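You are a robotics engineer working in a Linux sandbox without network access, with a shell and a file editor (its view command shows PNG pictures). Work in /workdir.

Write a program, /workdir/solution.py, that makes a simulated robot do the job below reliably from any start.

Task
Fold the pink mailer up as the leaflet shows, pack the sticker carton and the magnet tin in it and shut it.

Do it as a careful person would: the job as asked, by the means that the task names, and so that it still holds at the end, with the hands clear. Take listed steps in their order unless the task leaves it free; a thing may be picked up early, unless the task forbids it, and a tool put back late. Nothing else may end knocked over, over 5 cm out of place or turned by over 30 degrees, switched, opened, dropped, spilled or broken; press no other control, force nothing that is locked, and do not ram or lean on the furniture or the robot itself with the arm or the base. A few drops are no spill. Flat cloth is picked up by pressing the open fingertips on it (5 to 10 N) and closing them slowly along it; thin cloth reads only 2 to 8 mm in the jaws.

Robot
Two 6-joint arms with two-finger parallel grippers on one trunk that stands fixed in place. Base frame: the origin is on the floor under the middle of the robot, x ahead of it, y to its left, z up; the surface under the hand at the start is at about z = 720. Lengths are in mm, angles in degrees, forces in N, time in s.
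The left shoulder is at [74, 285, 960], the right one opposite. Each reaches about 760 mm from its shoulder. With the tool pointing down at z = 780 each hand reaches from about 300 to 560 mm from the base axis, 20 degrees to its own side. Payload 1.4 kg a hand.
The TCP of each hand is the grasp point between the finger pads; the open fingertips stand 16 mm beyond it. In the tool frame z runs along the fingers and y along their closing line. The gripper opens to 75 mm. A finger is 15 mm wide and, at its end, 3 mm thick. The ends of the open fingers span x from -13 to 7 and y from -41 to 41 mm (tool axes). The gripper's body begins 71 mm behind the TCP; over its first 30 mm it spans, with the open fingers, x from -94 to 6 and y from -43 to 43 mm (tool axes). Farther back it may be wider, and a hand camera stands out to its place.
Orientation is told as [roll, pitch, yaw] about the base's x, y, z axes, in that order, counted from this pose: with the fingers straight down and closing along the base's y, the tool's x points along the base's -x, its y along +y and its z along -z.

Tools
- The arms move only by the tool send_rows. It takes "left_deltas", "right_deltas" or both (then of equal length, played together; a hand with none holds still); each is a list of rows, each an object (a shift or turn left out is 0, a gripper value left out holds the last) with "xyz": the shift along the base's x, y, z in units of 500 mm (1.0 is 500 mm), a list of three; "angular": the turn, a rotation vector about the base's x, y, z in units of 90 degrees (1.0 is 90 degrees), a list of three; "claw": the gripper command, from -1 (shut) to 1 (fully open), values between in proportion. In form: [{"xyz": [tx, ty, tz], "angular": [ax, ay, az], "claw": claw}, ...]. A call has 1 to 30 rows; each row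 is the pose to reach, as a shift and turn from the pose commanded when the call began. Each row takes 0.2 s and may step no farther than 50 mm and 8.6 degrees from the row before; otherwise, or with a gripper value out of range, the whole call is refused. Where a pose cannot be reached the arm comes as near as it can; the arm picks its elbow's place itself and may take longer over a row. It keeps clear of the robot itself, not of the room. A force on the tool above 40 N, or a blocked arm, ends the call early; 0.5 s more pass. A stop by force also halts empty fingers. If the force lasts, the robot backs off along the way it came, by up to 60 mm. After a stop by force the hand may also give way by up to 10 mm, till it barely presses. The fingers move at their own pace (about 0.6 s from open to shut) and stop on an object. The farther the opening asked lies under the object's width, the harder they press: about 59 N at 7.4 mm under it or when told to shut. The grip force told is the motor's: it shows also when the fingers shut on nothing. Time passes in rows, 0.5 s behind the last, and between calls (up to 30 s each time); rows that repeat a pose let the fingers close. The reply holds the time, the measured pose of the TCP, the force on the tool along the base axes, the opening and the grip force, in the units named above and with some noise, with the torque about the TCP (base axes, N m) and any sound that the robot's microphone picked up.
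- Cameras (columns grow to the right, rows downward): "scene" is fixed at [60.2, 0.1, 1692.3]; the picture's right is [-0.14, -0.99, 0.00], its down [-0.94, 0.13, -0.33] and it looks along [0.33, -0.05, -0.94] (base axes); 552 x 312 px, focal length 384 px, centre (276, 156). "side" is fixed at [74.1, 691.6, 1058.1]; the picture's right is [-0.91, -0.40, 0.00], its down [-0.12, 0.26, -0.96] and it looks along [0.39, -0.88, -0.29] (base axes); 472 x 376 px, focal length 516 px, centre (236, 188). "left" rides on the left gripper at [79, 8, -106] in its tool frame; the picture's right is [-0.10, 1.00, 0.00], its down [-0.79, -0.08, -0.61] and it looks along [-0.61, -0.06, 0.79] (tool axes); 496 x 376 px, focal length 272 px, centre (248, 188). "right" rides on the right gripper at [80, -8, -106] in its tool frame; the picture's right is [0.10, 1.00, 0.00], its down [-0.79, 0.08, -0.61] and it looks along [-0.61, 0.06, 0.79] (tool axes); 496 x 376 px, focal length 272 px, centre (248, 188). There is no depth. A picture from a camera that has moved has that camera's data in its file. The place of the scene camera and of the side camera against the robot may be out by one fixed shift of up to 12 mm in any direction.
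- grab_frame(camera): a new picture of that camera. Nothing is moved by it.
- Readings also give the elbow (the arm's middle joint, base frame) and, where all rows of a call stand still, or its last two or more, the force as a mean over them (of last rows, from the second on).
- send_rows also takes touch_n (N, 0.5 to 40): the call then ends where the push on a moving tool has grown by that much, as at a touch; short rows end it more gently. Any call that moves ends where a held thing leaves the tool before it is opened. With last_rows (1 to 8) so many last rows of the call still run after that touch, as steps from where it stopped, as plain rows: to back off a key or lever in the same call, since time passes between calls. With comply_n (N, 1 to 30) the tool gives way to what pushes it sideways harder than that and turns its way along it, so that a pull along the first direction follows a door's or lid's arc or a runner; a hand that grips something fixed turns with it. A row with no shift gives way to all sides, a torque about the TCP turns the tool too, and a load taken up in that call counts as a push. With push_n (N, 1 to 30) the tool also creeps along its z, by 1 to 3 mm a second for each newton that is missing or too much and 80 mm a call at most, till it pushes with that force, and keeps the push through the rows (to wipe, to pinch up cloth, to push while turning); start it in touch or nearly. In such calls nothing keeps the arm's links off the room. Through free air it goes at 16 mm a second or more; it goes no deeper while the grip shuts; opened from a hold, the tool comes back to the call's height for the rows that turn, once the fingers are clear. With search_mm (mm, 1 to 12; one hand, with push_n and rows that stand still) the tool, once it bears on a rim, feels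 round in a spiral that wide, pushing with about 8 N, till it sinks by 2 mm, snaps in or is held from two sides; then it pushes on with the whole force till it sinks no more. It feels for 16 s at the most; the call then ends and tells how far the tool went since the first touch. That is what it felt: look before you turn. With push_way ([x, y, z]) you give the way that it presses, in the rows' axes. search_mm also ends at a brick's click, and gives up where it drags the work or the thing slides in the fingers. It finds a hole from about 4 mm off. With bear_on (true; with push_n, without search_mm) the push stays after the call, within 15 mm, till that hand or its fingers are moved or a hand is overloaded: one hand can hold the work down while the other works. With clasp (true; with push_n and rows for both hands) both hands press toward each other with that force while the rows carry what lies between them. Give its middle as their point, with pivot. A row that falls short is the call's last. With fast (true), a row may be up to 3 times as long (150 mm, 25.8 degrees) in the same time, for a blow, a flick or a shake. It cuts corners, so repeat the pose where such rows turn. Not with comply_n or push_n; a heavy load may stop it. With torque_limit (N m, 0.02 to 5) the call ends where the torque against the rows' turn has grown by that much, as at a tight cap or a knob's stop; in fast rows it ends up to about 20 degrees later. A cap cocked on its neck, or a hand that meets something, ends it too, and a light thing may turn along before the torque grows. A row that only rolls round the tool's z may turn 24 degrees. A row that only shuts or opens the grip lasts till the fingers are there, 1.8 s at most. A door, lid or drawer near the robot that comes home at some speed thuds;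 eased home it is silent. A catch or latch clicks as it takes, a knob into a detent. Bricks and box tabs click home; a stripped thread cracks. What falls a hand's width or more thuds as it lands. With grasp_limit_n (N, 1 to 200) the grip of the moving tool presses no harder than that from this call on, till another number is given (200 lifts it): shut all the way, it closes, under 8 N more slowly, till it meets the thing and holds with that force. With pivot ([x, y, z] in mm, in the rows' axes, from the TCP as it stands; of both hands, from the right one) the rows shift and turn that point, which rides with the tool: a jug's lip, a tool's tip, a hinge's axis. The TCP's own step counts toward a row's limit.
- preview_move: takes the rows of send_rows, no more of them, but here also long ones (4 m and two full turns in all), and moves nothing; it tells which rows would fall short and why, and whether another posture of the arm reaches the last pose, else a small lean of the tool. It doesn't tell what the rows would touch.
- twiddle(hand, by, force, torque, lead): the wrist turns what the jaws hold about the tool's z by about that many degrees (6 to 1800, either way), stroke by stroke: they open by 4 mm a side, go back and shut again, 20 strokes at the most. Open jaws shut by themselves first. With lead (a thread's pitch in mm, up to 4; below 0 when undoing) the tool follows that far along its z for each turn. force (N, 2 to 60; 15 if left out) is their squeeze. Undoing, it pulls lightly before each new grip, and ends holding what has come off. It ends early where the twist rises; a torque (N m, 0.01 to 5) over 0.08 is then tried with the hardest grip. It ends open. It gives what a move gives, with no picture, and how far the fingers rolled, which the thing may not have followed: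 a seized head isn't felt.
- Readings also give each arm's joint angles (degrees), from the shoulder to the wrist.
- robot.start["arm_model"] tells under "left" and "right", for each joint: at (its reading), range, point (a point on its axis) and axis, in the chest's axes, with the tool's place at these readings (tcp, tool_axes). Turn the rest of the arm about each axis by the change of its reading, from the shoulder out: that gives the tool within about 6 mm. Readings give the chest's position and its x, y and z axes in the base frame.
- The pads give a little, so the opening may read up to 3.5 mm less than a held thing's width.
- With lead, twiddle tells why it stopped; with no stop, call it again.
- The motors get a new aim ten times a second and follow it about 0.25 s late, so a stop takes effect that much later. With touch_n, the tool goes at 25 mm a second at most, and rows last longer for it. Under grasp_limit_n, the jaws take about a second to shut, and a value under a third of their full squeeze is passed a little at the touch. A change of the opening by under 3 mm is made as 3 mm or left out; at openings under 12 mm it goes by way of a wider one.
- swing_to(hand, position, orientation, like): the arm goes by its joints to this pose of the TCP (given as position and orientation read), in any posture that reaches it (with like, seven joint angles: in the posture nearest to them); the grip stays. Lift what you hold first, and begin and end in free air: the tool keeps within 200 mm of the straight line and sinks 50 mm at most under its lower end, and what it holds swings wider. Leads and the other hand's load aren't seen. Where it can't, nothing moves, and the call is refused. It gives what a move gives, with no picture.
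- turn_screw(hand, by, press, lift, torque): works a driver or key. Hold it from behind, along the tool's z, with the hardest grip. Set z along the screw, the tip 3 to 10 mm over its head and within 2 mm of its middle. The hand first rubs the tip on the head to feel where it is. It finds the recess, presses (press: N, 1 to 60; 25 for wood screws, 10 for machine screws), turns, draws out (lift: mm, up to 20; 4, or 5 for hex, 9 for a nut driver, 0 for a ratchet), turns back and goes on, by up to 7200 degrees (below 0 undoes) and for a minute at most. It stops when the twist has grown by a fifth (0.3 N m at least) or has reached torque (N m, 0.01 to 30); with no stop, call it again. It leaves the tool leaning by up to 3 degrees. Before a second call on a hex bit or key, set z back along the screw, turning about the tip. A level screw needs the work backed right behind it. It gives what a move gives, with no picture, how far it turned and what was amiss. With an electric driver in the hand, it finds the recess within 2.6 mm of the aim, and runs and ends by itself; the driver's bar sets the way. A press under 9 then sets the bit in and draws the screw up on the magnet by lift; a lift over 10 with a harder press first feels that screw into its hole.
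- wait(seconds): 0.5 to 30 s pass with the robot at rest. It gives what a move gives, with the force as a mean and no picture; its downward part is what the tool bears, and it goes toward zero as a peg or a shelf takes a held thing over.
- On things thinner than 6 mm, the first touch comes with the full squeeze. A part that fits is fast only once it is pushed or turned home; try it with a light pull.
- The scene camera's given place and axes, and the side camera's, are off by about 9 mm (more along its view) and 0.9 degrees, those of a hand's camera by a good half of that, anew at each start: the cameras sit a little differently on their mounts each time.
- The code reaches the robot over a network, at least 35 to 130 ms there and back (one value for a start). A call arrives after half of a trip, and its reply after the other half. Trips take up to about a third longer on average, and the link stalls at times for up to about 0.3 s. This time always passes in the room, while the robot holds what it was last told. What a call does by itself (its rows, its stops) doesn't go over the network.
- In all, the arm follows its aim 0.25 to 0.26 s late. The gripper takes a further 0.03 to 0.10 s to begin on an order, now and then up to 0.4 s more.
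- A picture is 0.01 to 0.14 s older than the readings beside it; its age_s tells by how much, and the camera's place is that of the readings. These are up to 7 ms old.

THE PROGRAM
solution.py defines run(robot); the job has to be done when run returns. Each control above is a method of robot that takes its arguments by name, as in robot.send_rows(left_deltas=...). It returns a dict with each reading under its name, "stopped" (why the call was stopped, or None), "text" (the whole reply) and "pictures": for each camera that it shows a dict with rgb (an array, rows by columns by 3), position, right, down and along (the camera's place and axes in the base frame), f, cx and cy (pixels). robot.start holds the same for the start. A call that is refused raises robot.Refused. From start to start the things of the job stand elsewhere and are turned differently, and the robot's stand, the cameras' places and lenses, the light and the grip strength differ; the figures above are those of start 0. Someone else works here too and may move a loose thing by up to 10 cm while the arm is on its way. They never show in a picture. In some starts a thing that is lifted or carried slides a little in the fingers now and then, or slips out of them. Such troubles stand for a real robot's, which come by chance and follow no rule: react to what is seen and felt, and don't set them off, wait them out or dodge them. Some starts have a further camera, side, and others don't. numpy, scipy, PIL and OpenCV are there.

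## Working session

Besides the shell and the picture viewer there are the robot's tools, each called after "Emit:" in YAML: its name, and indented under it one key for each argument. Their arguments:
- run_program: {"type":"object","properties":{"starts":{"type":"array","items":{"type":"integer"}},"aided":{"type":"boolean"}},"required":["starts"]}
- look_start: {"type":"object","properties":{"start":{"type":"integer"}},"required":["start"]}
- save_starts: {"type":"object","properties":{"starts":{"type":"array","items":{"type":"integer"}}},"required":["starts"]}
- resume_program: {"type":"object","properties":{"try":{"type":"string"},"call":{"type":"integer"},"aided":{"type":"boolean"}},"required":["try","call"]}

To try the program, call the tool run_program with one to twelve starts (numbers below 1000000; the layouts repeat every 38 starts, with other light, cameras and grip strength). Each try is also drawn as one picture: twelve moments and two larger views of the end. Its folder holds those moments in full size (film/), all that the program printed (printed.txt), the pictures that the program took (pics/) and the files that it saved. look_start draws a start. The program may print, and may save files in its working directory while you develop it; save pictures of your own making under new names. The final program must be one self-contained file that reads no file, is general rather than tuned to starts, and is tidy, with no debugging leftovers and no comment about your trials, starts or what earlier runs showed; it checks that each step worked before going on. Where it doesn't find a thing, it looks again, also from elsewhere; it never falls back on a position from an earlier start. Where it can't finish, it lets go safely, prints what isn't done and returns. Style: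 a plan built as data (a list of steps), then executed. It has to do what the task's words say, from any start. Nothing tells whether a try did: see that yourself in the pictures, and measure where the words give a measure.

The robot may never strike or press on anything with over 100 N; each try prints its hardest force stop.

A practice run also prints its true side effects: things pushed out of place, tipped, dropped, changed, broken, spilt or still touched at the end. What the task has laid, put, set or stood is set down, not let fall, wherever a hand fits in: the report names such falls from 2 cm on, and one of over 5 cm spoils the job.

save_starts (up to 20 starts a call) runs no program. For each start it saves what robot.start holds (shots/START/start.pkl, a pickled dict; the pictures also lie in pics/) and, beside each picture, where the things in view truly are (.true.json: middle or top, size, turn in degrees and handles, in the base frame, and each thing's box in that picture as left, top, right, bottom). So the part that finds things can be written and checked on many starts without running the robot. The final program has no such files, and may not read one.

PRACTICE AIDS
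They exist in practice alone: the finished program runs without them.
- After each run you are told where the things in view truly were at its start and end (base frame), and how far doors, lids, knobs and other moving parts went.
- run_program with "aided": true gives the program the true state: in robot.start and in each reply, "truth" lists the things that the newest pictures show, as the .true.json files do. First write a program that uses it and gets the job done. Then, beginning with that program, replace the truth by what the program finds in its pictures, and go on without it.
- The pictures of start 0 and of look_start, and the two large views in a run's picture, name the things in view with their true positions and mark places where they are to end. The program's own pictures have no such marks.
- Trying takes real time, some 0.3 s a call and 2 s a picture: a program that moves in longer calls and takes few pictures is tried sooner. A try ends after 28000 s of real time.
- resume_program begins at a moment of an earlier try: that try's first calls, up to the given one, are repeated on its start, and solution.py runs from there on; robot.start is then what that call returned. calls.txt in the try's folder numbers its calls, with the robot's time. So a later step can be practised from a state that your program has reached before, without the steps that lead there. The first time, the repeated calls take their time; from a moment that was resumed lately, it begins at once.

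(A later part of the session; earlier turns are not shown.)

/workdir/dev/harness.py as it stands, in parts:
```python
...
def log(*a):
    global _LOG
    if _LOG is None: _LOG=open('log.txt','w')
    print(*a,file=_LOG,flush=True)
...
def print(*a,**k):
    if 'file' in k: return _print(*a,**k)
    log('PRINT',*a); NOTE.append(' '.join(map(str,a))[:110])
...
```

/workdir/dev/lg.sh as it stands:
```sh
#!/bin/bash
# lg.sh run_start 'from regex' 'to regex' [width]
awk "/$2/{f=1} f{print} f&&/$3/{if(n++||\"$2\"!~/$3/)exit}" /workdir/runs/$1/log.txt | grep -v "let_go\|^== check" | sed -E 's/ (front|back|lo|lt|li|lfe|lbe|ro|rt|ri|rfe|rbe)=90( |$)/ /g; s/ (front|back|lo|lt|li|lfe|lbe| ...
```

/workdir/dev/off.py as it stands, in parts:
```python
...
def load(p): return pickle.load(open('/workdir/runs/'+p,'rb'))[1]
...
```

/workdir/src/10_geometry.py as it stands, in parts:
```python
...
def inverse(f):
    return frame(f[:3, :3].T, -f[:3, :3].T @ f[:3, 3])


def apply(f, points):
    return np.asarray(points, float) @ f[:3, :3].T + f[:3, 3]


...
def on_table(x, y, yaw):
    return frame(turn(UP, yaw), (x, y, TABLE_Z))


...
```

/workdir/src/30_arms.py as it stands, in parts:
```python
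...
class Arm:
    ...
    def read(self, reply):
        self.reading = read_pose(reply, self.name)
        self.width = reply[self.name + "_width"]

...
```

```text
truly, at the end (base frame, mm): pink mailer middle [409.0, -8.0, 721.0], turned -114.0 degrees; sticker carton middle [425.0, 6.0, 731.0], turned -24.0 degrees; pink mailer inside top [413.0, -9.0, 723.0], turned -114.0 degrees; magnet tin middle [396.0, -42.0, 731.0], turned -80.0 degrees; pink mailer right wall top middle [372.0, -90.0, 780.0], turned to 91.9 degrees (shut 90.0, open 0.0); pink mailer right outer wall middle [370.0, -93.0, 751.0], turned to 89.5 degrees (shut 90.0, open 0.0); pink mailer right back ear middle [400.0, -103.0, 749.0], turned to 89.5 degrees (shut 90.0, open 0.0); pink mailer right inner wall middle [373.0, -87.0, 751.0], turned to 87.4 degrees (shut 90.0, open 0.0); pink mailer right lid wing middle [376.0, -82.0, 757.0], turned to 92.7 degrees (shut 90.0, open 0.0); pink mailer right front ear middle [343.0, -77.0, 750.0], turned to 89.5 degrees (shut 90.0, open 0.0); pink mailer left front ear middle [417.0, 87.0, 750.0], turned to 89.5 degrees (shut 90.0, open 0.0); pink mailer left wall top middle [446.0, 74.0, 780.0], turned to 93.4 degrees (shut 90.0, open 0.0); pink mailer left outer wall middle [447.0, 77.0, 751.0], turned to 89.5 degrees (shut 90.0, open 0.0); pink mailer left inner wall middle [445.0, 71.0, 751.0], turned to 85.9 degrees (shut 90.0, open 0.0); pink mailer left lid wing middle [443.0, 66.0, 757.0], turned to 92.1 degrees (shut 90.0, open 0.0); pink mailer left back ear middle [474.0, 62.0, 749.0], turned to 89.5 degrees (shut 90.0, open 0.0)
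truly, parts that move: pink mailer left back ear turns from 90 (shut) to 0 (open) degrees: 0 at the start, -78.8 to 159.8 on the way, 89.5 at the end; pink mailer right front ear turns from 90 (shut) to 0 (open) degrees: -0 at the start, -73.8 to 171.9 on the way, 89.5 at the end; pink mailer left lid wing turns from 90 (shut) to 0 (open) degrees: 0 at the start, -0.5 to 170.8 on the way, 92.1 at the end; pink mailer left outer wall turns from 90 (shut) to 0 (open) degrees: -0 at the start, -0 to 90.4 on the way, 89.5 at the end; pink mailer back wall turns from 90 (shut) to 0 (open) degrees: -0 at the start, -0.3 to 161.3 on the way, 91.2 at the end; pink mailer left wall top turns from 90 (shut) to 0 (open) degrees: 0 at the start, 0 to 98.8 on the way, 93.4 at the end; pink mailer lid turns from 90 (shut) to 0 (open) degrees: -0 at the start, -71.9 to 91.2 on the way, 91.2 at the end; pink mailer left inner wall turns from 90 (shut) to 0 (open) degrees: 0 at the start, 0 to 110.4 on the way, 85.9 at the end
end 14 (407,-9,-115) err(-2,-1,-1) front=90 back=90 lid=87[91] tuck=88 lo=90 lt=90 li=90[86] lfe=90 lbe=90 lw=92 ro=90 rt=90 ri=90 rfe=90 rbe=90 rw=91 real 1503s

start 84: the program ran to its end; ended at 1103 s after 736 calls; force stops 0; side effects: none; picture: runs/078_start84/film.png
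truly, at the start (base frame, mm): pink mailer middle [316.0, -126.0, 721.0], turned -56.0 degrees; sticker carton middle [311.0, 150.0, 728.0], turned -3.0 degrees; pink mailer inside top [320.0, -124.0, 723.0], turned -56.0 degrees; magnet tin middle [348.0, -439.0, 728.0], turned -166.0 degrees; pink mailer left outer wall middle [247.0, -24.0, 721.0], turned to -0.0 degrees (shut 90.0, open 0.0); pink mailer left back ear middle [321.0, 17.0, 721.0], turned to 0.0 degrees (shut 90.0, open 0.0); pink mailer left wall top middle [228.0, 3.0, 721.0], turned to 0.0 degrees (shut 90.0, open 0.0); pink mailer left inner wall middle [210.0, 30.0, 721.0], turned to 0.0 degrees (shut 90.0, open 0.0); pink mailer left front ear middle [182.0, -79.0, 721.0], turned to -0.0 degrees (shut 90.0, open 0.0); pink mailer back wall middle [387.0, -77.0, 721.0], turned to -0.0 degrees (shut 90.0, open 0.0); pink mailer right front ear middle [311.0, -268.0, 721.0], turned to -0.0 degrees (shut 90.0, open 0.0); pink mailer left lid wing middle [399.0, 56.0, 721.0], turned to 0.0 degrees (shut 90.0, open 0.0); pink mailer right inner wall middle [422.0, -281.0, 721.0], turned to 0.0 degrees (shut 90.0, open 0.0); pink mailer right wall top middle [404.0, -255.0, 721.0], turned to 0.0 degrees (shut 90.0, open 0.0); pink mailer right outer wall middle [386.0, -227.0, 721.0], turned to -0.0 degrees (shut 90.0, open 0.0); pink mailer front wall middle [245.0, -174.0, 721.0], turned to 0.0 degrees (shut 90.0, open 0.0)
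truly, at the end (base frame, mm): pink mailer middle [400.0, -13.0, 721.0], turned -116.0 degrees; sticker carton middle [418.0, 4.0, 731.0], turned -26.0 degrees; pink mailer inside top [403.0, -15.0, 723.0], turned -116.0 degrees; magnet tin middle [386.0, -46.0, 731.0], turned -104.0 degrees; pink mailer right wall top middle [361.0, -95.0, 780.0], turned to 90.5 degrees (shut 90.0, open 0.0); pink mailer right back ear middle [389.0, -108.0, 749.0], turned to 89.5 degrees (shut 90.0, open 0.0); pink mailer right outer wall middle [359.0, -98.0, 751.0], turned to 89.5 degrees (shut 90.0, open 0.0); pink mailer right inner wall middle [362.0, -91.0, 751.0], turned to 88.8 degrees (shut 90.0, open 0.0); pink mailer right lid wing middle [365.0, -88.0, 756.0], turned to 90.0 degrees (shut 90.0, open 0.0); pink mailer right front ear middle [332.0, -81.0, 750.0], turned to 89.5 degrees (shut 90.0, open 0.0); pink mailer left front ear middle [410.0, 82.0, 750.0], turned to 89.5 degrees (shut 90.0, open 0.0); pink mailer left wall top middle [439.0, 68.0, 781.0], turned to 88.3 degrees (shut 90.0, open 0.0); pink mailer left outer wall middle [440.0, 71.0, 751.0], turned to 89.5 degrees (shut 90.0, open 0.0); pink mailer left inner wall middle [437.0, 64.0, 752.0], turned to 91.0 degrees (shut 90.0, open 0.0); pink mailer left lid wing middle [436.0, 60.0, 757.0], turned to 90.3 degrees (shut 90.0, open 0.0); pink mailer lid middle [400.0, -14.0, 778.0], turned to 91.5 degrees (shut 90.0, open 0.0)
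truly, parts that move: pink mailer left outer wall turns from 90 (shut) to 0 (open) degrees: -0 at the start, -0.1 to 90.4 on the way, 89.5 at the end; pink mailer left back ear turns from 90 (shut) to 0 (open) degrees: 0 at the start, -78.9 to 161.3 on the way, 89.5 at the end; pink mailer left wall top turns from 90 (shut) to 0 (open) degrees: 0 at the start, 0 to 99.4 on the way, 88.3 at the end; pink mailer left inner wall turns from 90 (shut) to 0 (open) degrees: 0 at the start, 0 to 109.8 on the way, 91 at the end; pink mailer left front ear turns from 90 (shut) to 0 (open) degrees: -0 at the start, -78.9 to 168.6 on the way, 89.5 at the end; pink mailer back wall turns from 90 (shut) to 0 (open) degrees: -0 at the start, -0 to 161.3 on the way, 90.9 at the end; pink mailer right front ear turns from 90 (shut) to 0 (open) degrees: -0 at the start, -78.9 to 167.3 on the way, 89.5 at the end; pink mailer left lid wing turns from 90 (shut) to 0 (open) degrees: 0 at the start, -0.1 to 170.9 on the way, 90.3 at the end
end 14 (395,-12,-115) err(-5,1,1) front=90 back=90 lid=85[92] tuck=84 lo=90 lt=90 li=90 lfe=90 lbe=90 lw=93 ro=90 rt=90 ri=90 rfe=90 rbe=90 rw=90 real 1639s

start 87: the program ran to its end; ended at 1004 s after 715 calls; force stops 0; side effects: none; picture: runs/078_start87/film.png
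truly, at the start (base frame, mm): pink mailer middle [332.0, 65.0, 721.0], turned 176.0 degrees; sticker carton middle [350.0, 332.0, 728.0], turned -59.0 degrees; pink mailer inside top [332.0, 61.0, 723.0], turned 176.0 degrees; magnet tin middle [339.0, -304.0, 728.0], turned 148.0 degrees; pink mailer lid middle [320.0, -105.0, 721.0], turned to -0.0 degrees (shut 90.0, open 0.0); pink mailer back wall middle [326.0, -21.0, 721.0], turned to -0.0 degrees (shut 90.0, open 0.0); pink mailer tuck flap middle [315.0, -185.0, 721.0], turned to 0.0 degrees (shut 90.0, open 0.0); pink mailer left lid wing middle [424.0, -113.0, 721.0], turned to 0.0 degrees (shut 90.0, open 0.0); pink mailer right lid wing middle [217.0, -98.0, 721.0], turned to 0.0 degrees (shut 90.0, open 0.0); pink mailer left back ear middle [441.0, -27.0, 721.0], turned to 0.0 degrees (shut 90.0, open 0.0); pink mailer right back ear middle [212.0, -11.0, 721.0], turned to 0.0 degrees (shut 90.0, open 0.0); pink mailer left outer wall middle [455.0, 57.0, 721.0], turned to -0.0 degrees (shut 90.0, open 0.0); pink mailer right outer wall middle [210.0, 74.0, 721.0], turned to -0.0 degrees (shut 90.0, open 0.0); pink mailer right front ear middle [224.0, 158.0, 721.0], turned to -0.0 degrees (shut 90.0, open 0.0); pink mailer front wall middle [338.0, 151.0, 721.0], turned to 0.0 degrees (shut 90.0, open 0.0); pink mailer left wall top middle [488.0, 54.0, 721.0], turned to 0.0 degrees (shut 90.0, open 0.0)
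truly, at the end (base frame, mm): pink mailer middle [401.0, -14.0, 721.0], turned -115.0 degrees; sticker carton middle [420.0, 0.0, 731.0], turned -26.0 degrees; pink mailer inside top [404.0, -16.0, 723.0], turned -115.0 degrees; magnet tin middle [391.0, -43.0, 731.0], turned -148.0 degrees; pink mailer right wall top middle [362.0, -96.0, 781.0], turned to 88.7 degrees (shut 90.0, open 0.0); pink mailer right outer wall middle [361.0, -99.0, 751.0], turned to 89.5 degrees (shut 90.0, open 0.0); pink mailer right back ear middle [391.0, -109.0, 749.0], turned to 89.5 degrees (shut 90.0, open 0.0); pink mailer right inner wall middle [364.0, -93.0, 752.0], turned to 90.6 degrees (shut 90.0, open 0.0); pink mailer right lid wing middle [367.0, -88.0, 757.0], turned to 92.1 degrees (shut 90.0, open 0.0); pink mailer right front ear middle [334.0, -82.0, 750.0], turned to 89.5 degrees (shut 90.0, open 0.0); pink mailer left front ear middle [410.0, 81.0, 750.0], turned to 89.5 degrees (shut 90.0, open 0.0); pink mailer left wall top middle [439.0, 67.0, 780.0], turned to 93.6 degrees (shut 90.0, open 0.0); pink mailer left outer wall middle [440.0, 70.0, 751.0], turned to 89.5 degrees (shut 90.0, open 0.0); pink mailer left inner wall middle [437.0, 64.0, 751.0], turned to 85.7 degrees (shut 90.0, open 0.0); pink mailer left lid wing middle [435.0, 59.0, 757.0], turned to 92.6 degrees (shut 90.0, open 0.0); pink mailer left back ear middle [467.0, 54.0, 749.0], turned to 89.5 degrees (shut 90.0, open 0.0)
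truly, parts that move: pink mailer lid turns from 90 (shut) to 0 (open) degrees: -0 at the start, -74.3 to 91.3 on the way, 91.3 at the end; pink mailer back wall turns from 90 (shut) to 0 (open) degrees: -0 at the start, -0 to 161.2 on the way, 91.1 at the end; pink mailer tuck flap turns from 90 (shut) to 0 (open) degrees: 0 at the start, 0 to 128.2 on the way, 88.2 at the end; pink mailer left lid wing turns from 90 (shut) to 0 (open) degrees: 0 at the start, -0.6 to 172 on the way, 92.6 at the end; pink mailer right lid wing turns from 90 (shut) to 0 (open) degrees: 0 at the start, 0 to 171.1 on the way, 92.1 at the end; pink mailer left back ear turns from 90 (shut) to 0 (open) degrees: 0 at the start, -78.4 to 160.3 on the way, 89.5 at the end; pink mailer right back ear turns from 90 (shut) to 0 (open) degrees: 0 at the start, -78.4 to 161.8 on the way, 89.5 at the end; pink mailer left outer wall turns from 90 (shut) to 0 (open) degrees: -0 at the start, -0.1 to 90.4 on the way, 89.5 at the end
end 14 (397,-13,-115) err(-4,1,-0) front=90 back=90 lid=85[91] tuck=90 lo=90 lt=90 li=90[86] lfe=90 lbe=90 lw=94 ro=90 rt=90 ri=90 rfe=90 rbe=90 rw=92 real 1501s

start 68: the program ran to its end; ended at 1105 s after 800 calls; force stops 0; side effects: none; picture: runs/078_start68/film.png
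truly, at the start (base frame, mm): pink mailer middle [308.0, -44.0, 721.0], turned -108.0 degrees; sticker carton middle [359.0, 353.0, 728.0], turned 152.0 degrees; pink mailer inside top [312.0, -45.0, 723.0], turned -108.0 degrees; magnet tin middle [350.0, -331.0, 728.0], turned -78.0 degrees; pink mailer right outer wall middle [269.0, -161.0, 721.0], turned to -0.0 degrees (shut 90.0, open 0.0); pink mailer right back ear middle [352.0, -180.0, 721.0], turned to 0.0 degrees (shut 90.0, open 0.0); pink mailer right wall top middle [259.0, -192.0, 721.0], turned to 0.0 degrees (shut 90.0, open 0.0); pink mailer right inner wall middle [249.0, -222.0, 721.0], turned to 0.0 degrees (shut 90.0, open 0.0); pink mailer right front ear middle [191.0, -126.0, 721.0], turned to -0.0 degrees (shut 90.0, open 0.0); pink mailer back wall middle [390.0, -71.0, 721.0], turned to -0.0 degrees (shut 90.0, open 0.0); pink mailer right lid wing middle [438.0, -196.0, 721.0], turned to 0.0 degrees (shut 90.0, open 0.0); pink mailer front wall middle [227.0, -17.0, 721.0], turned to 0.0 degrees (shut 90.0, open 0.0); pink mailer lid middle [470.0, -98.0, 721.0], turned to -0.0 degrees (shut 90.0, open 0.0); pink mailer left back ear middle [425.0, 38.0, 721.0], turned to 0.0 degrees (shut 90.0, open 0.0); pink mailer left outer wall middle [347.0, 73.0, 721.0], turned to -0.0 degrees (shut 90.0, open 0.0); pink mailer left front ear middle [264.0, 92.0, 721.0], turned to -0.0 degrees (shut 90.0, open 0.0)
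truly, at the end (base frame, mm): pink mailer middle [409.0, -13.0, 721.0], turned -116.0 degrees; sticker carton middle [426.0, 2.0, 731.0], turned 155.0 degrees; pink mailer inside top [413.0, -14.0, 723.0], turned -116.0 degrees; magnet tin middle [395.0, -46.0, 731.0], turned -16.0 degrees; pink mailer right wall top middle [370.0, -94.0, 781.0], turned to 89.1 degrees (shut 90.0, open 0.0); pink mailer right outer wall middle [369.0, -97.0, 751.0], turned to 89.5 degrees (shut 90.0, open 0.0); pink mailer right back ear middle [398.0, -107.0, 749.0], turned to 89.5 degrees (shut 90.0, open 0.0); pink mailer right inner wall middle [372.0, -91.0, 752.0], turned to 90.2 degrees (shut 90.0, open 0.0); pink mailer right lid wing middle [375.0, -86.0, 757.0], turned to 92.5 degrees (shut 90.0, open 0.0); pink mailer right front ear middle [342.0, -80.0, 750.0], turned to 89.5 degrees (shut 90.0, open 0.0); pink mailer left front ear middle [419.0, 82.0, 750.0], turned to 89.5 degrees (shut 90.0, open 0.0); pink mailer left wall top middle [448.0, 69.0, 780.0], turned to 92.9 degrees (shut 90.0, open 0.0); pink mailer left outer wall middle [450.0, 72.0, 751.0], turned to 89.5 degrees (shut 90.0, open 0.0); pink mailer left inner wall middle [447.0, 65.0, 751.0], turned to 86.4 degrees (shut 90.0, open 0.0); pink mailer left lid wing middle [445.0, 60.0, 757.0], turned to 92.5 degrees (shut 90.0, open 0.0); pink mailer lid middle [410.0, -13.0, 778.0], turned to 91.4 degrees (shut 90.0, open 0.0)
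truly, parts that move: pink mailer right outer wall turns from 90 (shut) to 0 (open) degrees: -0 at the start, -0 to 90.4 on the way, 89.5 at the end; pink mailer right back ear turns from 90 (shut) to 0 (open) degrees: 0 at the start, -77.9 to 167.1 on the way, 89.5 at the end; pink mailer right wall top turns from 90 (shut) to 0 (open) degrees: 0 at the start, 0 to 99.3 on the way, 89.1 at the end; pink mailer right inner wall turns from 90 (shut) to 0 (open) degrees: 0 at the start, 0 to 110 on the way, 90.2 at the end; pink mailer right front ear turns from 90 (shut) to 0 (open) degrees: -0 at the start, -78.9 to 171.9 on the way, 89.5 at the end; pink mailer back wall turns from 90 (shut) to 0 (open) degrees: -0 at the start, -1.1 to 161 on the way, 91 at the end; pink mailer right lid wing turns from 90 (shut) to 0 (open) degrees: 0 at the start, 0 to 171.7 on the way, 92.5 at the end; pink mailer front wall turns from 90 (shut) to 0 (open) degrees: 0 at the start, 0 to 161.4 on the way, 89.4 at the end
2@47 put the tin out of the way: ok x2 Trying to put the tin out of the way: the tin is not firmly in the fingers
12@617 pack the carton: ok x2 Trying to pack the carton: the carton has been moved
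13@677 pack the tin: ok x2 Trying to pack the tin: the tin is not firmly in the fingers
end 14 (407,-12,-116) err(-2,1,0) front=90 back=90 lid=84[91] tuck=85 lo=90 lt=90 li=90 lfe=90 lbe=90 lw=90 ro=90 rt=90 ri=90 rfe=90 rbe=90 rw=93 real 1619s

start 59: the program ran to its end; ended at 1099 s after 779 calls; force stops 0; side effects: none; picture: runs/078_start59/film.png
truly, at the start (base frame, mm): pink mailer middle [448.0, -194.0, 721.0], turned -107.0 degrees; sticker carton middle [498.0, 158.0, 728.0], turned -119.0 degrees; pink mailer inside top [452.0, -195.0, 723.0], turned -107.0 degrees; magnet tin middle [496.0, -414.0, 728.0], turned -85.0 degrees; pink mailer left front ear middle [401.0, -59.0, 721.0], turned to -0.0 degrees (shut 90.0, open 0.0); pink mailer front wall middle [366.0, -168.0, 721.0], turned to 0.0 degrees (shut 90.0, open 0.0); pink mailer left wall top middle [494.0, -45.0, 721.0], turned to 0.0 degrees (shut 90.0, open 0.0); pink mailer left inner wall middle [504.0, -14.0, 721.0], turned to 0.0 degrees (shut 90.0, open 0.0); pink mailer left outer wall middle [485.0, -76.0, 721.0], turned to -0.0 degrees (shut 90.0, open 0.0); pink mailer right inner wall middle [393.0, -373.0, 721.0], turned to 0.0 degrees (shut 90.0, open 0.0); pink mailer right wall top middle [402.0, -343.0, 721.0], turned to 0.0 degrees (shut 90.0, open 0.0); pink mailer right front ear middle [333.0, -278.0, 721.0], turned to -0.0 degrees (shut 90.0, open 0.0); pink mailer right outer wall middle [412.0, -311.0, 721.0], turned to -0.0 degrees (shut 90.0, open 0.0); pink mailer left back ear middle [563.0, -109.0, 721.0], turned to 0.0 degrees (shut 90.0, open 0.0); pink mailer back wall middle [531.0, -219.0, 721.0], turned to -0.0 degrees (shut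 90.0, open 0.0); pink mailer right back ear middle [495.0, -328.0, 721.0], turned to 0.0 degrees (shut 90.0, open 0.0)
truly, at the end (base frame, mm): pink mailer middle [413.0, 1.0, 721.0], turned -103.0 degrees; sticker carton middle [421.0, 21.0, 731.0], turned 167.0 degrees; pink mailer inside top [417.0, 0.0, 723.0], turned -103.0 degrees; magnet tin middle [496.0, -414.0, 728.0], turned -85.0 degrees; pink mailer right lid wing middle [464.0, -94.0, 839.0], turned to 93.0 degrees (shut 90.0, open 0.0); pink mailer right wall top middle [393.0, -87.0, 781.0], turned to 88.8 degrees (shut 90.0, open 0.0); pink mailer left front ear middle [402.0, 95.0, 750.0], turned to 89.5 degrees (shut 90.0, open 0.0); pink mailer left wall top middle [433.0, 89.0, 781.0], turned to 89.6 degrees (shut 90.0, open 0.0); pink mailer right outer wall middle [392.0, -91.0, 751.0], turned to 89.5 degrees (shut 90.0, open 0.0); pink mailer right front ear middle [363.0, -80.0, 750.0], turned to 89.5 degrees (shut 90.0, open 0.0); pink mailer right inner wall middle [394.0, -84.0, 752.0], turned to 90.5 degrees (shut 90.0, open 0.0); pink mailer right back ear middle [424.0, -94.0, 749.0], turned to 89.5 degrees (shut 90.0, open 0.0); pink mailer left outer wall middle [433.0, 92.0, 751.0], turned to 89.5 degrees (shut 90.0, open 0.0); pink mailer left inner wall middle [432.0, 85.0, 752.0], turned to 89.8 degrees (shut 90.0, open 0.0); pink mailer left lid wing middle [500.0, 68.0, 839.0], turned to 82.6 degrees (shut 90.0, open 0.0); pink mailer left back ear middle [463.0, 82.0, 749.0], turned to 89.5 degrees (shut 90.0, open 0.0)
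truly, parts that move: pink mailer left front ear turns from 90 (shut) to 0 (open) degrees: -0 at the start, -78.1 to 168.9 on the way, 89.5 at the end; pink mailer front wall turns from 90 (shut) to 0 (open) degrees: 0 at the start, 0 to 161.1 on the way, 90.4 at the end; pink mailer left wall top turns from 90 (shut) to 0 (open) degrees: 0 at the start, 0 to 99.4 on the way, 89.6 at the end; pink mailer left inner wall turns from 90 (shut) to 0 (open) degrees: 0 at the start, 0 to 106.9 on the way, 89.8 at the end; pink mailer left outer wall turns from 90 (shut) to 0 (open) degrees: -0 at the start, -0 to 90.4 on the way, 89.5 at the end; pink mailer right inner wall turns from 90 (shut) to 0 (open) degrees: 0 at the start, 0 to 110.2 on the way, 90.5 at the end; pink mailer right wall top turns from 90 (shut) to 0 (open) degrees: 0 at the start, 0 to 98.4 on the way, 88.8 at the end; pink mailer right front ear turns from 90 (shut) to 0 (open) degrees: -0 at the start, -78.1 to 167.8 on the way, 89.5 at the end
4@156 raise the back wall: ok x2 
12@636 pack the carton: FAILED x5 Trying to pack the carton: the carton is not firmly in the fingers; Trying to pack the carton: the carton is not firmly in the fingers; Trying to pack the carton: the carton has been moved; Trying to pack the carton: the carton has been moved
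end 12 (413,0,-103) err(-0,-1,-0) front=90 back=90 lid=-35 tuck=66 lo=90 lt=90 li=90 lfe=90 lbe=90 lw=83 ro=90 rt=90 ri=90 rfe=90 rbe=90 rw=93 real 1634s

start 45: the program ran to its end; ended at 1071 s after 734 calls; force stops 1, the hardest at 40 N; side effects: none; picture: runs/078_start45/film.png
truly, at the start (base frame, mm): pink mailer middle [372.0, 89.0, 721.0], turned -128.0 degrees; sticker carton middle [451.0, 390.0, 728.0], turned -57.0 degrees; pink mailer inside top [375.0, 87.0, 723.0], turned -128.0 degrees; magnet tin middle [467.0, -251.0, 728.0], turned 146.0 degrees; pink mailer left front ear middle [376.0, 232.0, 721.0], turned to -0.0 degrees (shut 90.0, open 0.0); pink mailer front wall middle [304.0, 142.0, 721.0], turned to 0.0 degrees (shut 90.0, open 0.0); pink mailer left outer wall middle [448.0, 186.0, 721.0], turned to -0.0 degrees (shut 90.0, open 0.0); pink mailer left wall top middle [468.0, 212.0, 721.0], turned to 0.0 degrees (shut 90.0, open 0.0); pink mailer left inner wall middle [488.0, 238.0, 721.0], turned to 0.0 degrees (shut 90.0, open 0.0); pink mailer right front ear middle [234.0, 51.0, 721.0], turned to -0.0 degrees (shut 90.0, open 0.0); pink mailer left back ear middle [509.0, 128.0, 721.0], turned to 0.0 degrees (shut 90.0, open 0.0); pink mailer back wall middle [440.0, 36.0, 721.0], turned to -0.0 degrees (shut 90.0, open 0.0); pink mailer right outer wall middle [296.0, -8.0, 721.0], turned to -0.0 degrees (shut 90.0, open 0.0); pink mailer right wall top middle [276.0, -33.0, 721.0], turned to 0.0 degrees (shut 90.0, open 0.0); pink mailer right back ear middle [368.0, -53.0, 721.0], turned to 0.0 degrees (shut 90.0, open 0.0); pink mailer right inner wall middle [256.0, -59.0, 721.0], turned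 to 0.0 degrees (shut 90.0, open 0.0)
truly, at the end (base frame, mm): pink mailer middle [410.0, -10.0, 721.0], turned -115.0 degrees; sticker carton middle [427.0, 5.0, 731.0], turned -26.0 degrees; pink mailer inside top [414.0, -12.0, 723.0], turned -115.0 degrees; magnet tin middle [401.0, -42.0, 731.0], turned -150.0 degrees; pink mailer right wall top middle [372.0, -92.0, 781.0], turned to 88.6 degrees (shut 90.0, open 0.0); pink mailer right outer wall middle [370.0, -95.0, 751.0], turned to 89.5 degrees (shut 90.0, open 0.0); pink mailer right back ear middle [400.0, -105.0, 749.0], turned to 89.5 degrees (shut 90.0, open 0.0); pink mailer right inner wall middle [373.0, -88.0, 752.0], turned to 90.7 degrees (shut 90.0, open 0.0); pink mailer right lid wing middle [376.0, -84.0, 757.0], turned to 92.1 degrees (shut 90.0, open 0.0); pink mailer left front ear middle [420.0, 85.0, 750.0], turned to 89.5 degrees (shut 90.0, open 0.0); pink mailer left wall top middle [449.0, 71.0, 780.0], turned to 92.9 degrees (shut 90.0, open 0.0); pink mailer left outer wall middle [450.0, 74.0, 751.0], turned to 89.5 degrees (shut 90.0, open 0.0); pink mailer left inner wall middle [447.0, 68.0, 751.0], turned to 86.4 degrees (shut 90.0, open 0.0); pink mailer left lid wing middle [445.0, 63.0, 757.0], turned to 92.9 degrees (shut 90.0, open 0.0); pink mailer lid middle [411.0, -11.0, 778.0], turned to 91.5 degrees (shut 90.0, open 0.0); pink mailer left back ear middle [477.0, 58.0, 749.0], turned to 89.5 degrees (shut 90.0, open 0.0)
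truly, parts that move: pink mailer left front ear turns from 90 (shut) to 0 (open) degrees: -0 at the start, -78.9 to 171.9 on the way, 89.5 at the end; pink mailer front wall turns from 90 (shut) to 0 (open) degrees: 0 at the start, 0 to 161.3 on the way, 89.5 at the end; pink mailer left outer wall turns from 90 (shut) to 0 (open) degrees: -0 at the start, -0 to 90.4 on the way, 89.5 at the end; pink mailer left wall top turns from 90 (shut) to 0 (open) degrees: 0 at the start, 0 to 98.4 on the way, 92.9 at the end; pink mailer left inner wall turns from 90 (shut) to 0 (open) degrees: 0 at the start, 0 to 109.5 on the way, 86.4 at the end; pink mailer right front ear turns from 90 (shut) to 0 (open) degrees: -0 at the start, -78.9 to 168.4 on the way, 89.5 at the end; pink mailer left back ear turns from 90 (shut) to 0 (open) degrees: 0 at the start, -77.5 to 160.7 on the way, 89.5 at the end; pink mailer back wall turns from 90 (shut) to 0 (open) degrees: -0 at the start, -0 to 161 on the way, 90.9 at the end
3@53 raise the front wall: ok x2 Trying to raise the front wall: the left hand was stopped
end 14 (409,-13,-115) err(-1,-3,0) front=90 back=90 lid=84[92] tuck=84 lo=90 lt=90 li=90 lfe=90 lbe=90 lw=113[93] ro=90 rt=90 ri=90 rfe=90 rbe=90 rw=94 real 1624s

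start 54: the program ran to its end; ended at 1063 s after 712 calls; force stops 0; side effects: none; picture: runs/078_start54/film.png
truly, at the start (base frame, mm): pink mailer middle [382.0, 79.0, 721.0], turned -129.0 degrees; sticker carton middle [449.0, 383.0, 728.0], turned 168.0 degrees; pink mailer inside top [385.0, 77.0, 723.0], turned -129.0 degrees; magnet tin middle [425.0, -301.0, 728.0], turned 123.0 degrees; pink mailer right back ear middle [377.0, -64.0, 721.0], turned to 0.0 degrees (shut 90.0, open 0.0); pink mailer right wall top middle [285.0, -43.0, 721.0], turned to 0.0 degrees (shut 90.0, open 0.0); pink mailer right inner wall middle [265.0, -68.0, 721.0], turned to 0.0 degrees (shut 90.0, open 0.0); pink mailer right outer wall middle [305.0, -17.0, 721.0], turned to -0.0 degrees (shut 90.0, open 0.0); pink mailer right lid wing middle [451.0, -109.0, 721.0], turned to 0.0 degrees (shut 90.0, open 0.0); pink mailer right front ear middle [244.0, 42.0, 721.0], turned to -0.0 degrees (shut 90.0, open 0.0); pink mailer back wall middle [449.0, 25.0, 721.0], turned to -0.0 degrees (shut 90.0, open 0.0); pink mailer front wall middle [315.0, 132.0, 721.0], turned to 0.0 degrees (shut 90.0, open 0.0); pink mailer lid middle [515.0, -27.0, 721.0], turned to -0.0 degrees (shut 90.0, open 0.0); pink mailer left front ear middle [387.0, 222.0, 721.0], turned to -0.0 degrees (shut 90.0, open 0.0); pink mailer left outer wall middle [458.0, 175.0, 721.0], turned to -0.0 degrees (shut 90.0, open 0.0); pink mailer tuck flap middle [578.0, -77.0, 721.0], turned to 0.0 degrees (shut 90.0, open 0.0)
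truly, at the end (base frame, mm): pink mailer middle [409.0, -13.0, 721.0], turned -117.0 degrees; sticker carton middle [425.0, 5.0, 731.0], turned 153.0 degrees; pink mailer inside top [413.0, -15.0, 723.0], turned -117.0 degrees; magnet tin middle [399.0, -41.0, 731.0], turned -173.0 degrees; pink mailer right wall top middle [369.0, -93.0, 780.0], turned to 90.7 degrees (shut 90.0, open 0.0); pink mailer right outer wall middle [367.0, -96.0, 751.0], turned to 89.5 degrees (shut 90.0, open 0.0); pink mailer right back ear middle [396.0, -107.0, 749.0], turned to 89.5 degrees (shut 90.0, open 0.0); pink mailer right inner wall middle [370.0, -90.0, 751.0], turned to 88.6 degrees (shut 90.0, open 0.0); pink mailer right lid wing middle [373.0, -86.0, 757.0], turned to 92.4 degrees (shut 90.0, open 0.0); pink mailer right front ear middle [340.0, -79.0, 750.0], turned to 89.5 degrees (shut 90.0, open 0.0); pink mailer left front ear middle [422.0, 82.0, 750.0], turned to 89.5 degrees (shut 90.0, open 0.0); pink mailer left wall top middle [450.0, 68.0, 781.0], turned to 89.0 degrees (shut 90.0, open 0.0); pink mailer left outer wall middle [452.0, 70.0, 751.0], turned to 89.5 degrees (shut 90.0, open 0.0); pink mailer left inner wall middle [448.0, 64.0, 752.0], turned to 90.3 degrees (shut 90.0, open 0.0); pink mailer left lid wing middle [446.0, 58.0, 757.0], turned to 94.6 degrees (shut 90.0, open 0.0); pink mailer lid middle [410.0, -13.0, 778.0], turned to 91.5 degrees (shut 90.0, open 0.0)
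truly, parts that move: pink mailer right back ear turns from 90 (shut) to 0 (open) degrees: 0 at the start, -76.6 to 162.6 on the way, 89.5 at the end; pink mailer right wall top turns from 90 (shut) to 0 (open) degrees: 0 at the start, 0 to 99.4 on the way, 90.7 at the end; pink mailer right inner wall turns from 90 (shut) to 0 (open) degrees: 0 at the start, 0 to 107.4 on the way, 88.6 at the end; pink mailer right outer wall turns from 90 (shut) to 0 (open) degrees: -0 at the start, -0 to 90.4 on the way, 89.5 at the end; pink mailer right lid wing turns from 90 (shut) to 0 (open) degrees: 0 at the start, 0 to 170 on the way, 92.4 at the end; pink mailer right front ear turns from 90 (shut) to 0 (open) degrees: -0 at the start, -78.4 to 169.2 on the way, 89.5 at the end; pink mailer back wall turns from 90 (shut) to 0 (open) degrees: -0 at the start, -0 to 160.7 on the way, 90.9 at the end; pink mailer front wall turns from 90 (shut) to 0 (open) degrees: 0 at the start, 0 to 161.2 on the way, 89.5 at the end
end 14 (407,-12,-116) err(-2,1,1) front=90 back=90 lid=93 tuck=75[88] lo=90 lt=90 li=90 lfe=90 lbe=90 lw=96 ro=90 rt=90 ri=90 rfe=90 rbe=90 rw=93 real 1606s
```

```bash
cd /workdir; dev/lg.sh 078_start59 'pack the carton try 1' 'STEP 12' 200 | head -150
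```

```text
#### pack the carton try 1
[641] LOOK 0.73 n 617 0s (412,-1,-104) err(0,-1,-1) lid=-35 tuck=66 lw=93 rw=93
spot carton eye z 1734 reach 600 match -0.01 off 273
spot carton eye z 982 reach 600 match -0.03 off 666
spot carton eye z 1734 reach 600 match 0.49 off 383
spot carton eye z 900 reach 120 match 0.65 off 6
650 pick_up l(-383,-69,29.8) w75 F(0,0,-1)
spot carton eye z 841 reach 120 match 0.53 off 3
653 pick_up l(-381,-67,3.0) w75 F(0,0,-1)
656 pick_up l(-380,-68,3.8) w47.1 g12 F(0,0,1)
657 carry l(-378,-71,81.4) w47.1 g12 F(0,-1,3) | Cx=433 Cy=383 Cz=805
658 carry l(-22,0,90.5) w47.1 g11 F(0,0,0) | Cx=421 Cy=18 Cz=809
659 settle l(-22,4,87.4) w47.1 g11 F(0,0,1) | Cx=424 Cz=806
661 carry l(-19,9,12.3) w47.1 g11 F(0,1,-3) | Cx=430 Cy=14 Cz=732
662 carry l(-18,8,6.8) w58 F(0,0,-1)
663 carry l(-20,6,87.4) w58 F(0,-1,3)
[668] LOOK 0.70 n 594 0s (412,0,-104) err(0,0,-1) lid=-35 tuck=66 lw=93 rw=93
spot carton eye z 982 reach 40 match 0.76 off 11
#### pack the carton try 2
[678] LOOK 0.73 n 633 0s (412,-1,-104) err(0,-1,-1) lid=-35 tuck=66 lw=92 rw=93
spot carton eye z 1734 reach 600 match 0.39 off 25
spot carton eye z 899 reach 120 match 0.70 off 2
684 pick_up l(-18,12,31.6) w60 F(0,0,0)
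spot carton eye z 844 reach 120 match 0.64 off 2
686 pick_up l(-17,13,6.8) w60 F(0,0,-1)
687 pick_up l(-17,12,5.0) w47.5 g8 F(0,0,0)
[688] stopped: stopped in row 6 (left hand): the held thing left the tool; the comman before [-0.3, 0.4, 0.2] [1.2, -0.5, -0.5] after [-1.6, 3.1, -0.3] [0.2, -0.5, 0.0]
691 send r(397,-26,208.3) w75 F(0,0,1) | Cx=424 Cy=18
691 carry l(-19,10,69.7) w0 F(0,0,0)
PRINT Trying to pack the carton: the carton is not firmly in the fingers
#### pack the carton try 3
[704] LOOK 0.72 n 622 0s (412,-1,-104) err(0,-1,-1) lid=-35 tuck=66 lw=93 rw=93
spot carton eye z 1734 reach 600 match 0.44 off 31
spot carton eye z 900 reach 120 match 0.71 off 3
710 pick_up l(-18,4,34.3) w60 F(0,1,-2)
spot carton eye z 843 reach 120 match 0.38 off 0
714 pick_up l(-21,4,5.3) w60 F(0,1,-2)
717 pick_up l(-21,3,5.1) w47.6 g8 F(0,0,0)
[718] stopped: stopped in row 6 (left hand): the held thing left the tool; the comman before [-0.2, 0.9, -0.2] [0.1, -0.6, -0.1] after [-0.4, 1.0, -1.6] [-0.9, -0.2, 0.6]
721 send r(397,-26,209.4) w75 F(0,0,0) | Cx=421 Cy=20
721 carry l(-21,5,85.1) w0 F(0,0,0)
PRINT Trying to pack the carton: the carton is not firmly in the fingers
#### pack the carton try 4
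[734] LOOK 0.71 n 615 0s (413,-1,-104) err(1,-1,-1) lid=-35 tuck=66 lw=93 rw=93
spot carton eye z 1734 reach 600 match 0.44 off 36
spot carton eye z 900 reach 120 match 0.64 off 2
740 pick_up l(-23,1,35.7) w60 F(0,1,-2)
spot carton eye z 844 reach 120 match 0.18 off 1
PRINT Trying to pack the carton: the carton has been moved
#### pack the carton try 5
[756] LOOK 0.71 n 596 0s (413,0,-103) err(0,0,0) lid=-35 tuck=66 lw=83 rw=93
spot carton eye z 1734 reach 600 match 0.45 off 36
spot carton eye z 901 reach 120 match 0.69 off 3
762 pick_up l(-20,2,33.7) w60 F(0,0,-1)
spot carton eye z 844 reach 120 match 0.19 off 1
PRINT Trying to pack the carton: the carton has been moved
STEP 12 @636 pack the carton: FAILED x5 (413,0,-103) err(0,-1,0) lid=-35 tuck=66 lw=83 rw=93 Trying to pack the carton: the carton is not firmly in the fingers; Trying to pack the carton: the carton i
```

```bash
cd /workdir; dev/lg.sh 078_start58 'pack the carton try 1' 'STEP 14' 200 | head -120; dev/lg.sh 078_start45 'front wall try 1' 'front wall try 2' 250 | tail -15
```

```text
#### pack the carton try 1
[694] LOOK 0.73 n 613 0s (417,0,-103) err(4,-6,0) lid=-23 tuck=65 lw=89 ri=90[86] rw=91
spot carton eye z 1675 reach 600 match 0.52 off 379
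spot carton eye z 897 reach 120 match 0.65 off 9
700 pick_up l(-380,-71,30.4) w75 F(0,0,-1)
spot carton eye z 839 reach 120 match 0.55 off 5
703 pick_up l(-379,-71,2.5) w75 F(0,0,-1)
706 pick_up l(-378,-75,1.3) w47.5 g8 F(0,-1,2)
707 carry l(-378,-76,82.5) w47.5 g8 F(0,0,2) | Cx=438 Cz=809
708 carry l(-22,4,87.6) w47.5 g8 F(0,0,1) | tuck=63 Cx=431 Cy=20 Cz=813
710 carry l(-19,6,10.5) w47.5 g7 F(0,0,-2) | Cx=433 Cy=18 Cz=736
711 carry l(-18,6,10.2) w57 F(0,0,-1) | lid=-26 Cz=731
712 carry l(-22,3,90.8) w57 F(0,-1,2) | tuck=65
[717] LOOK 0.73 n 608 0s (418,0,-104) err(5,-6,-1) lid=-25 tuck=65 lw=91 ri=90[86] rw=91
spot carton eye z 982 reach 40 match 0.76 off 6
STEP 12 @689 pack the carton: ok x1 (418,0,-104) err(5,-6,-1) lid=-25 tuck=65 lw=91 ri=90[86] rw=91 
#### pack the tin try 1
[727] LOOK 0.72 n 600 0s (417,0,-103) err(4,-6,0) lid=-25 tuck=65 lw=90 ri=90[86] rw=91
spot tin eye z 1675 reach 600 match -0.01 off 400
spot tin eye z 982 reach 600 match 0.00 off 618
spot tin eye z 1675 reach 600 match -0.00 off 532
spot tin eye z 985 reach 600 match 0.00 off 604
spot tin eye z 1675 reach 600 match 0.79 off 432
spot tin eye z 916 reach 120 match 0.84 off 1
739 pick_up r(426,56,31.6) w75 F(1,0,-3)
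spot tin eye z 858 reach 120 match 0.69 off 1
742 pick_up r(425,53,3.1) w74 F(1,0,-3)
745 pick_up r(425,54,3.1) w52.7 g7 F(1,0,-2)
746 carry r(424,53,80.3) w52.7 g8 F(1,0,1) | Tz=806
747 carry r(39,-1,89.6) w52.4 g5 F(0,1,-2) | Tx=406 Ty=-32 Tz=813
748 settle r(38,2,89.0) w52.4 g6 F(0,1,-2) | Tx=408 Ty=-30
749 carry r(30,7,17.3) w52.4 g5 F(0,2,-7) | lid=-32 x=416 y=4 yaw=-102 Cx=436 Tx=415 Ty=-27 Tz=740
750 carry r(29,8,15.6) w64 F(1,1,-5)
751 carry r(38,1,89.7) w64 F(0,1,0) | lid=-30
[756] LOOK 0.71 n 536 1s (418,-1,-101) err(2,-5,1) lid=-29 tuck=66 lw=90 ri=90[86] rw=91
spot tin eye z 981 reach 40 match 0.90 off 8
STEP 13 @722 pack the tin: ok x1 (418,-1,-101) err(2,-5,1) lid=-29 tuck=66 lw=90 ri=90[86] rw=91 
#### shut the lid try 1
763 reach l(-40,-53,40.5) w42 F(0,0,-1)
765 grip l(-40,-57,37.4) w2.5 g60 F(0,0,0) | x=419 Tx=417
766 take_front l(-43,-51,40.3) w2.5 g60 F(0,0,0) | x=410 y=-6 yaw=-115 Cx=432 Cy=2 Cz=733 Tx=401 Ty=-37
768 withdraw l(-39,-55,40.2) w2.5 g60 F(0,0,0)
769 grip l(-39,-55,40.0) w36 F(0,0,0) | Cz=731
770 withdraw l(-53,-56,94.4) w36 F(0,0,2)
[775] LOOK 0.66 n 475 1s (412,-10,-115) err(2,-4,0) lid=-29 tuck=65 lw=91 ri=90[86] rw=91
777 reach l(-104,2,67.2) w12 F(0,0,0)
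778 hold_ridge l(-93,2,46.1) w13.0 g8 F(0,0,-21) | li=86 lt=94 y=-8 Cy=0 Ty=-39
[781] LOOK 0.73 n 241 0s (410,-12,-115) err(0,-4,0) lid=-28 tuck=65 lw=91 ri=90[86] rw=90
783 reach r(2,84,142.6) w75 F(-1,1,-4)
786 tuck_in r(1,40,152.5) w75 F(0,1,-1) | lid=-12
787 tuck_in r(2,4,154.8) w75 F(0,0,0) | lid=8
788 tuck_in r(2,-25,150.3) w75 F(0,-1,-2) | lid=27
789 tuck_in r(2,-51,133.1) w75 F(-1,-1,-4) | lid=49
790 tuck_in r(1,-50,118.4) w50 F(0,1,-3) | lid=55
791 tuck_in r(2,-42,108.2) w36 F(0,2,-1) | lid=58 tuck=76
792 follow r(3,-30,109.2) w36 F(0,4,-2) | lid=55 tuck=96
793 settle r(2,-29,107.0) w36 F(-2,5,-4) | tuck=100
795 follow r(2,-25,102.8) w36 F(-2,6,-4) | lid=57 tuck=109
796 settle r(1,-26,97.2) w36 F(-2,5,-3) | lid=60
797 settle r(1,-25,97.6) w36 F(-1,5,-2) | tuck=111
798 follow r(0,-26,93.1) w36 F(-1,5,-1) | lid=62 tuck=115
799 settle r(0,-25,90.4) w36 F(-1,4,-2) | tuck=117
801 follow r(0,-29,80.0) w36 F(0,3,1) | lid=70
804 tuck_in r(5,-50,84.6) w62 F(0,0,-2) | lid=75 tuck=101
805 withdraw l(-147,-11,85.2) w12 F(-1,0,1)
806 shut_lid r(5,-52,80.6) w62 F(-1,0,-4) | lid=78 tuck=100
807 shut_lid r(5,-53,72.3) w62 F(-1,0,-5) | lid=84 tuck=95
808 shut_lid r(5,-53,62.8) w62 F(-1,0,-5) | lid=91 tuck=88
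809 shut_lid r(6,-54,61.4) w62 F(0,0,-12)
810 shut_lid r(12,-53,57.7) w62 F(0,-1,-21)
811 withdraw r(49,-52,137.3) w62 F(0,1,0)
[816] LOOK 0.75 n 603 1s (408,-12,-115) err(-2,-4,0) lid=84[92] tuck=85 lw=86[90] ri=90[86] rw=91
STEP 14 @761 shut the lid: ok x1 (408,-12,-115) err(-2,-4,0) lid=84[92] tuck=85 lw=86[90] ri=90[86] rw=91 
100 drag l(-34,-79,1.1) w0 F(-2,2,-6) r(55,227,0.4) w0 F(3,-1,-6) | y=41 yaw=-177
101 drag l(-35,-79,0.8) w0 F(-2,2,-6) r(56,227,0.6) w0 F(3,-1,-6)
102 drag l(-33,-79,43.6) w0 F(0,0,2) r(57,227,42.3) w0 F(0,0,2)
[107] LOOK 0.87 n 856 0s (405,39,-177) err(-1,-2,0) 
109 reach l(25,-81,10.4) w75 F(0,0,-1)
111 set_down l(27,-84,-3.9) w75 F(0,0,-26)
112 rock l(27,-84,-3.8) w66.7 g13 F(0,0,-26) | y=43
113 rock l(27,-81,1.2) w66.4 g14 F(0,0,-25) | front=9
114 rock l(26,-80,6.1) w65.6 g14 F(0,0,-26) | front=19
115 rock l(26,-80,10.1) w59.7 g9 F(0,0,-26) | front=27
[116] stopped: stopped in row 3 (left hand): the force on the tool passed its limit a before [1.3, 2.7, 23.4] [0.0, 0.3, 0.5] after [2.0, -1.9, 0.0] [-0.6, 0.2, -0.2]
118 rock l(28,-90,20.7) w54 F(0,0,1) | front=8
PRINT Trying to raise the front wall: the left hand was stopped
[131] LOOK 0.88 n 805 2s (406,40,-177) err(0,-2,0) front=9
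#### raise the front wall try 2
```

```bash
cd /workdir; cat > dev/seats.py <<'E'
exec(open('/workdir/dev/off.py').read())
import re
for run in sorted(glob.glob('/workdir/runs/%s_start*'%sys.argv[1])):
    L=open(run+'/log.txt').read(); out=[]
    cks=[pickle.load(open(p,'rb')) for p in sorted(glob.glob(run+'/ck_*.pkl'))]
    for step,name,N in ((12,'carton','sticker carton'),(13,'tin','magnet tin')):
        m=re.search(r'#### pack the %s try 1(.*?)STEP %d'%(name,step),L,re.S)
        c=[r for r in cks if r[2]==step+1]
        if not m or not c: continue
        T=c[0][3]; P=on_table(*T['']['centre'][:2],T['']['yaw']); t=apply(inverse(P),T[N]['centre'])
        tips=re.findall(r'carry [lr]\((\S+?)\) w(\S+)',m[1]); offs=re.findall(r'reach 40 match (\S+) off (\d+)',m[1])
        out.append('%s down %-14s true (%.0f,%.0f,%.0f) %s'%(name,tips[-3][0],*t,offs[-1:] ))
    print(run.split('/')[-1],' | '.join(out))
E
python3 dev/seats.py '07[578]'
```

```text
075_start12 carton down -22,6,7.3      true (-22,15,11) [('0.70', '7')] | tin down 37,2,6.2       true (37,1,11) [('1.12', '4')]
075_start2 
075_start21 carton down -20,6,8.3      true (-20,16,11) [('0.76', '8')] | tin down 39,1,6.8       true (35,7,11) [('1.11', '4')]
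075_start24 carton down -21,5,6.5      true (-18,7,11) [('0.78', '3')] | tin down 37,2,6.1       true (35,4,11) [('1.15', '4')]
075_start25 carton down -21,2,6.7      true (-22,10,11) [('0.74', '3')] | tin down 38,3,6.9       true (36,1,11) [('1.04', '5')]
075_start26 carton down -20,4,6.7      true (-21,14,11) [('0.76', '7')] | tin down 36,3,8.4       true (34,5,11) [('0.99', '5')]
075_start29 carton down -20,5,10.3     true (-20,15,11) [('0.77', '7')] | tin down 35,3,7.2       true (33,5,11) [('1.12', '7')]
075_start30 carton down -22,6,6.8      true (-21,10,11) [('0.77', '3')] | tin down 38,2,8.5       true (34,3,11) [('1.06', '5')]
075_start32 carton down -21,5,5.2      true (-20,10,11) [('0.79', '1')] | tin down 38,3,8.7       true (35,7,11) [('0.97', '6')]
075_start34 carton down -21,6,5.6      true (-22,14,11) [('0.75', '7')] | tin down 38,2,5.6       true (35,4,11) [('1.11', '4')]
075_start35 carton down -20,6,8.2      true (-21,15,11) [('0.78', '8')] | tin down 37,2,6.3       true (36,4,11) [('1.24', '2')]
075_start37 carton down -19,5,7.9      true (-21,14,11) [('0.81', '8')] | tin down 37,3,8.4       true (35,4,11) [('0.90', '3')]
077_start38 carton down -20,5,8.1      true (-18,11,11) [('0.78', '6')] | tin down 36,2,9.2       true (34,3,11) [('0.85', '7')]
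077_start39 
077_start43 carton down -20,5,8.2      true (-19,8,11) [('0.76', '4')] | tin down 38,3,7.3       true (31,2,11) [('1.08', '5')]
077_start44 carton down -21,4,5.9      true (-22,11,11) [('0.78', '7')] | tin down 38,2,6.4       true (32,2,11) [('1.06', '5')]
077_start46 carton down -22,3,4.1      true (-22,4,11) [('0.77', '2')] | tin down 38,1,8.1       true (37,-1,11) [('1.19', '2')]
077_start48 carton down -21,5,6.4      true (-20,14,11) [('0.76', '9')] | tin down 37,3,6.9       true (35,4,11) [('1.23', '4')]
077_start49 carton down -22,4,6.6      true (-20,11,11) [('0.79', '7')] | tin down 37,3,6.8       true (36,7,11) [('0.99', '4')]
077_start50 carton down -19,5,7.3      true (-22,14,11) [('0.75', '8')] | tin down 35,3,6.5       true (34,2,11) [('1.20', '5')]
077_start52 carton down -22,4,9.6      true (-24,15,11) [('0.72', '7')] | tin down 39,2,8.0       true (36,5,11) [('1.19', '6')]
077_start65 carton down -20,5,5.9      true (-22,8,11) [('0.71', '3')] | tin down 37,4,7.1       true (34,5,11) [('0.91', '4')]
077_start69 carton down -22,7,7.3      true (-20,16,11) [('0.78', '8')] | tin down 37,1,7.0       true (35,3,11) [('1.19', '4')]
077_start74 carton down -21,5,12.8     true (-25,13,11) [('0.78', '6')] | tin down 39,4,5.8       true (34,8,11) [('1.16', '3')]
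078_start45 carton down -21,6,6.9      true (-20,9,11) [('0.77', '4')] | tin down 37,3,9.8       true (33,5,11) [('1.16', '5')]
078_start54 carton down -21,4,6.1      true (-22,6,11) [('0.79', '1')] | tin down 37,1,9.1       true (30,3,11) [('1.09', '7')]
078_start56 carton down -22,6,6.2      true (-23,12,11) [('0.76', '6')] | tin down 36,3,10.5      true (37,3,11) [('1.27', '3')]
078_start57 carton down -20,6,8.9      true (-21,15,11) [('0.73', '7')] | tin down 37,1,7.0       true (32,3,11) [('1.08', '4')]
078_start58 carton down -19,6,10.5     true (-16,17,11) [('0.76', '6')] | tin down 30,7,17.3      true (31,5,20) [('0.90', '8')]
078_start59 
078_start66 carton down -22,6,7.9      true (-24,9,11) [('0.70', '4')] | tin down 37,2,8.6       true (33,3,11) [('1.05', '6')]
078_start68 carton down -21,8,8.9      true (-20,9,11) [('0.78', '3')] | tin down 38,1,7.8       true (35,2,11) [('0.92', '4')]
078_start71 carton down -21,5,13.2     true (-19,9,11) [('0.78', '1')] | tin down 36,3,6.8       true (37,3,11) [('1.25', '3')]
078_start77 carton down -21,4,6.1      true (-23,7,11) [('0.76', '2')] | tin down 38,1,8.3       true (35,3,11) [('0.92', '3')]
078_start84 carton down -23,6,7.3      true (-24,9,11) [('0.75', '5')] | tin down 36,2,7.7       true (35,1,11) [('1.02', '3')]
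078_start87 carton down -21,7,7.2      true (-20,11,11) [('0.73', '6')] | tin down 38,3,6.9       true (31,3,11) [('1.03', '6')]
```

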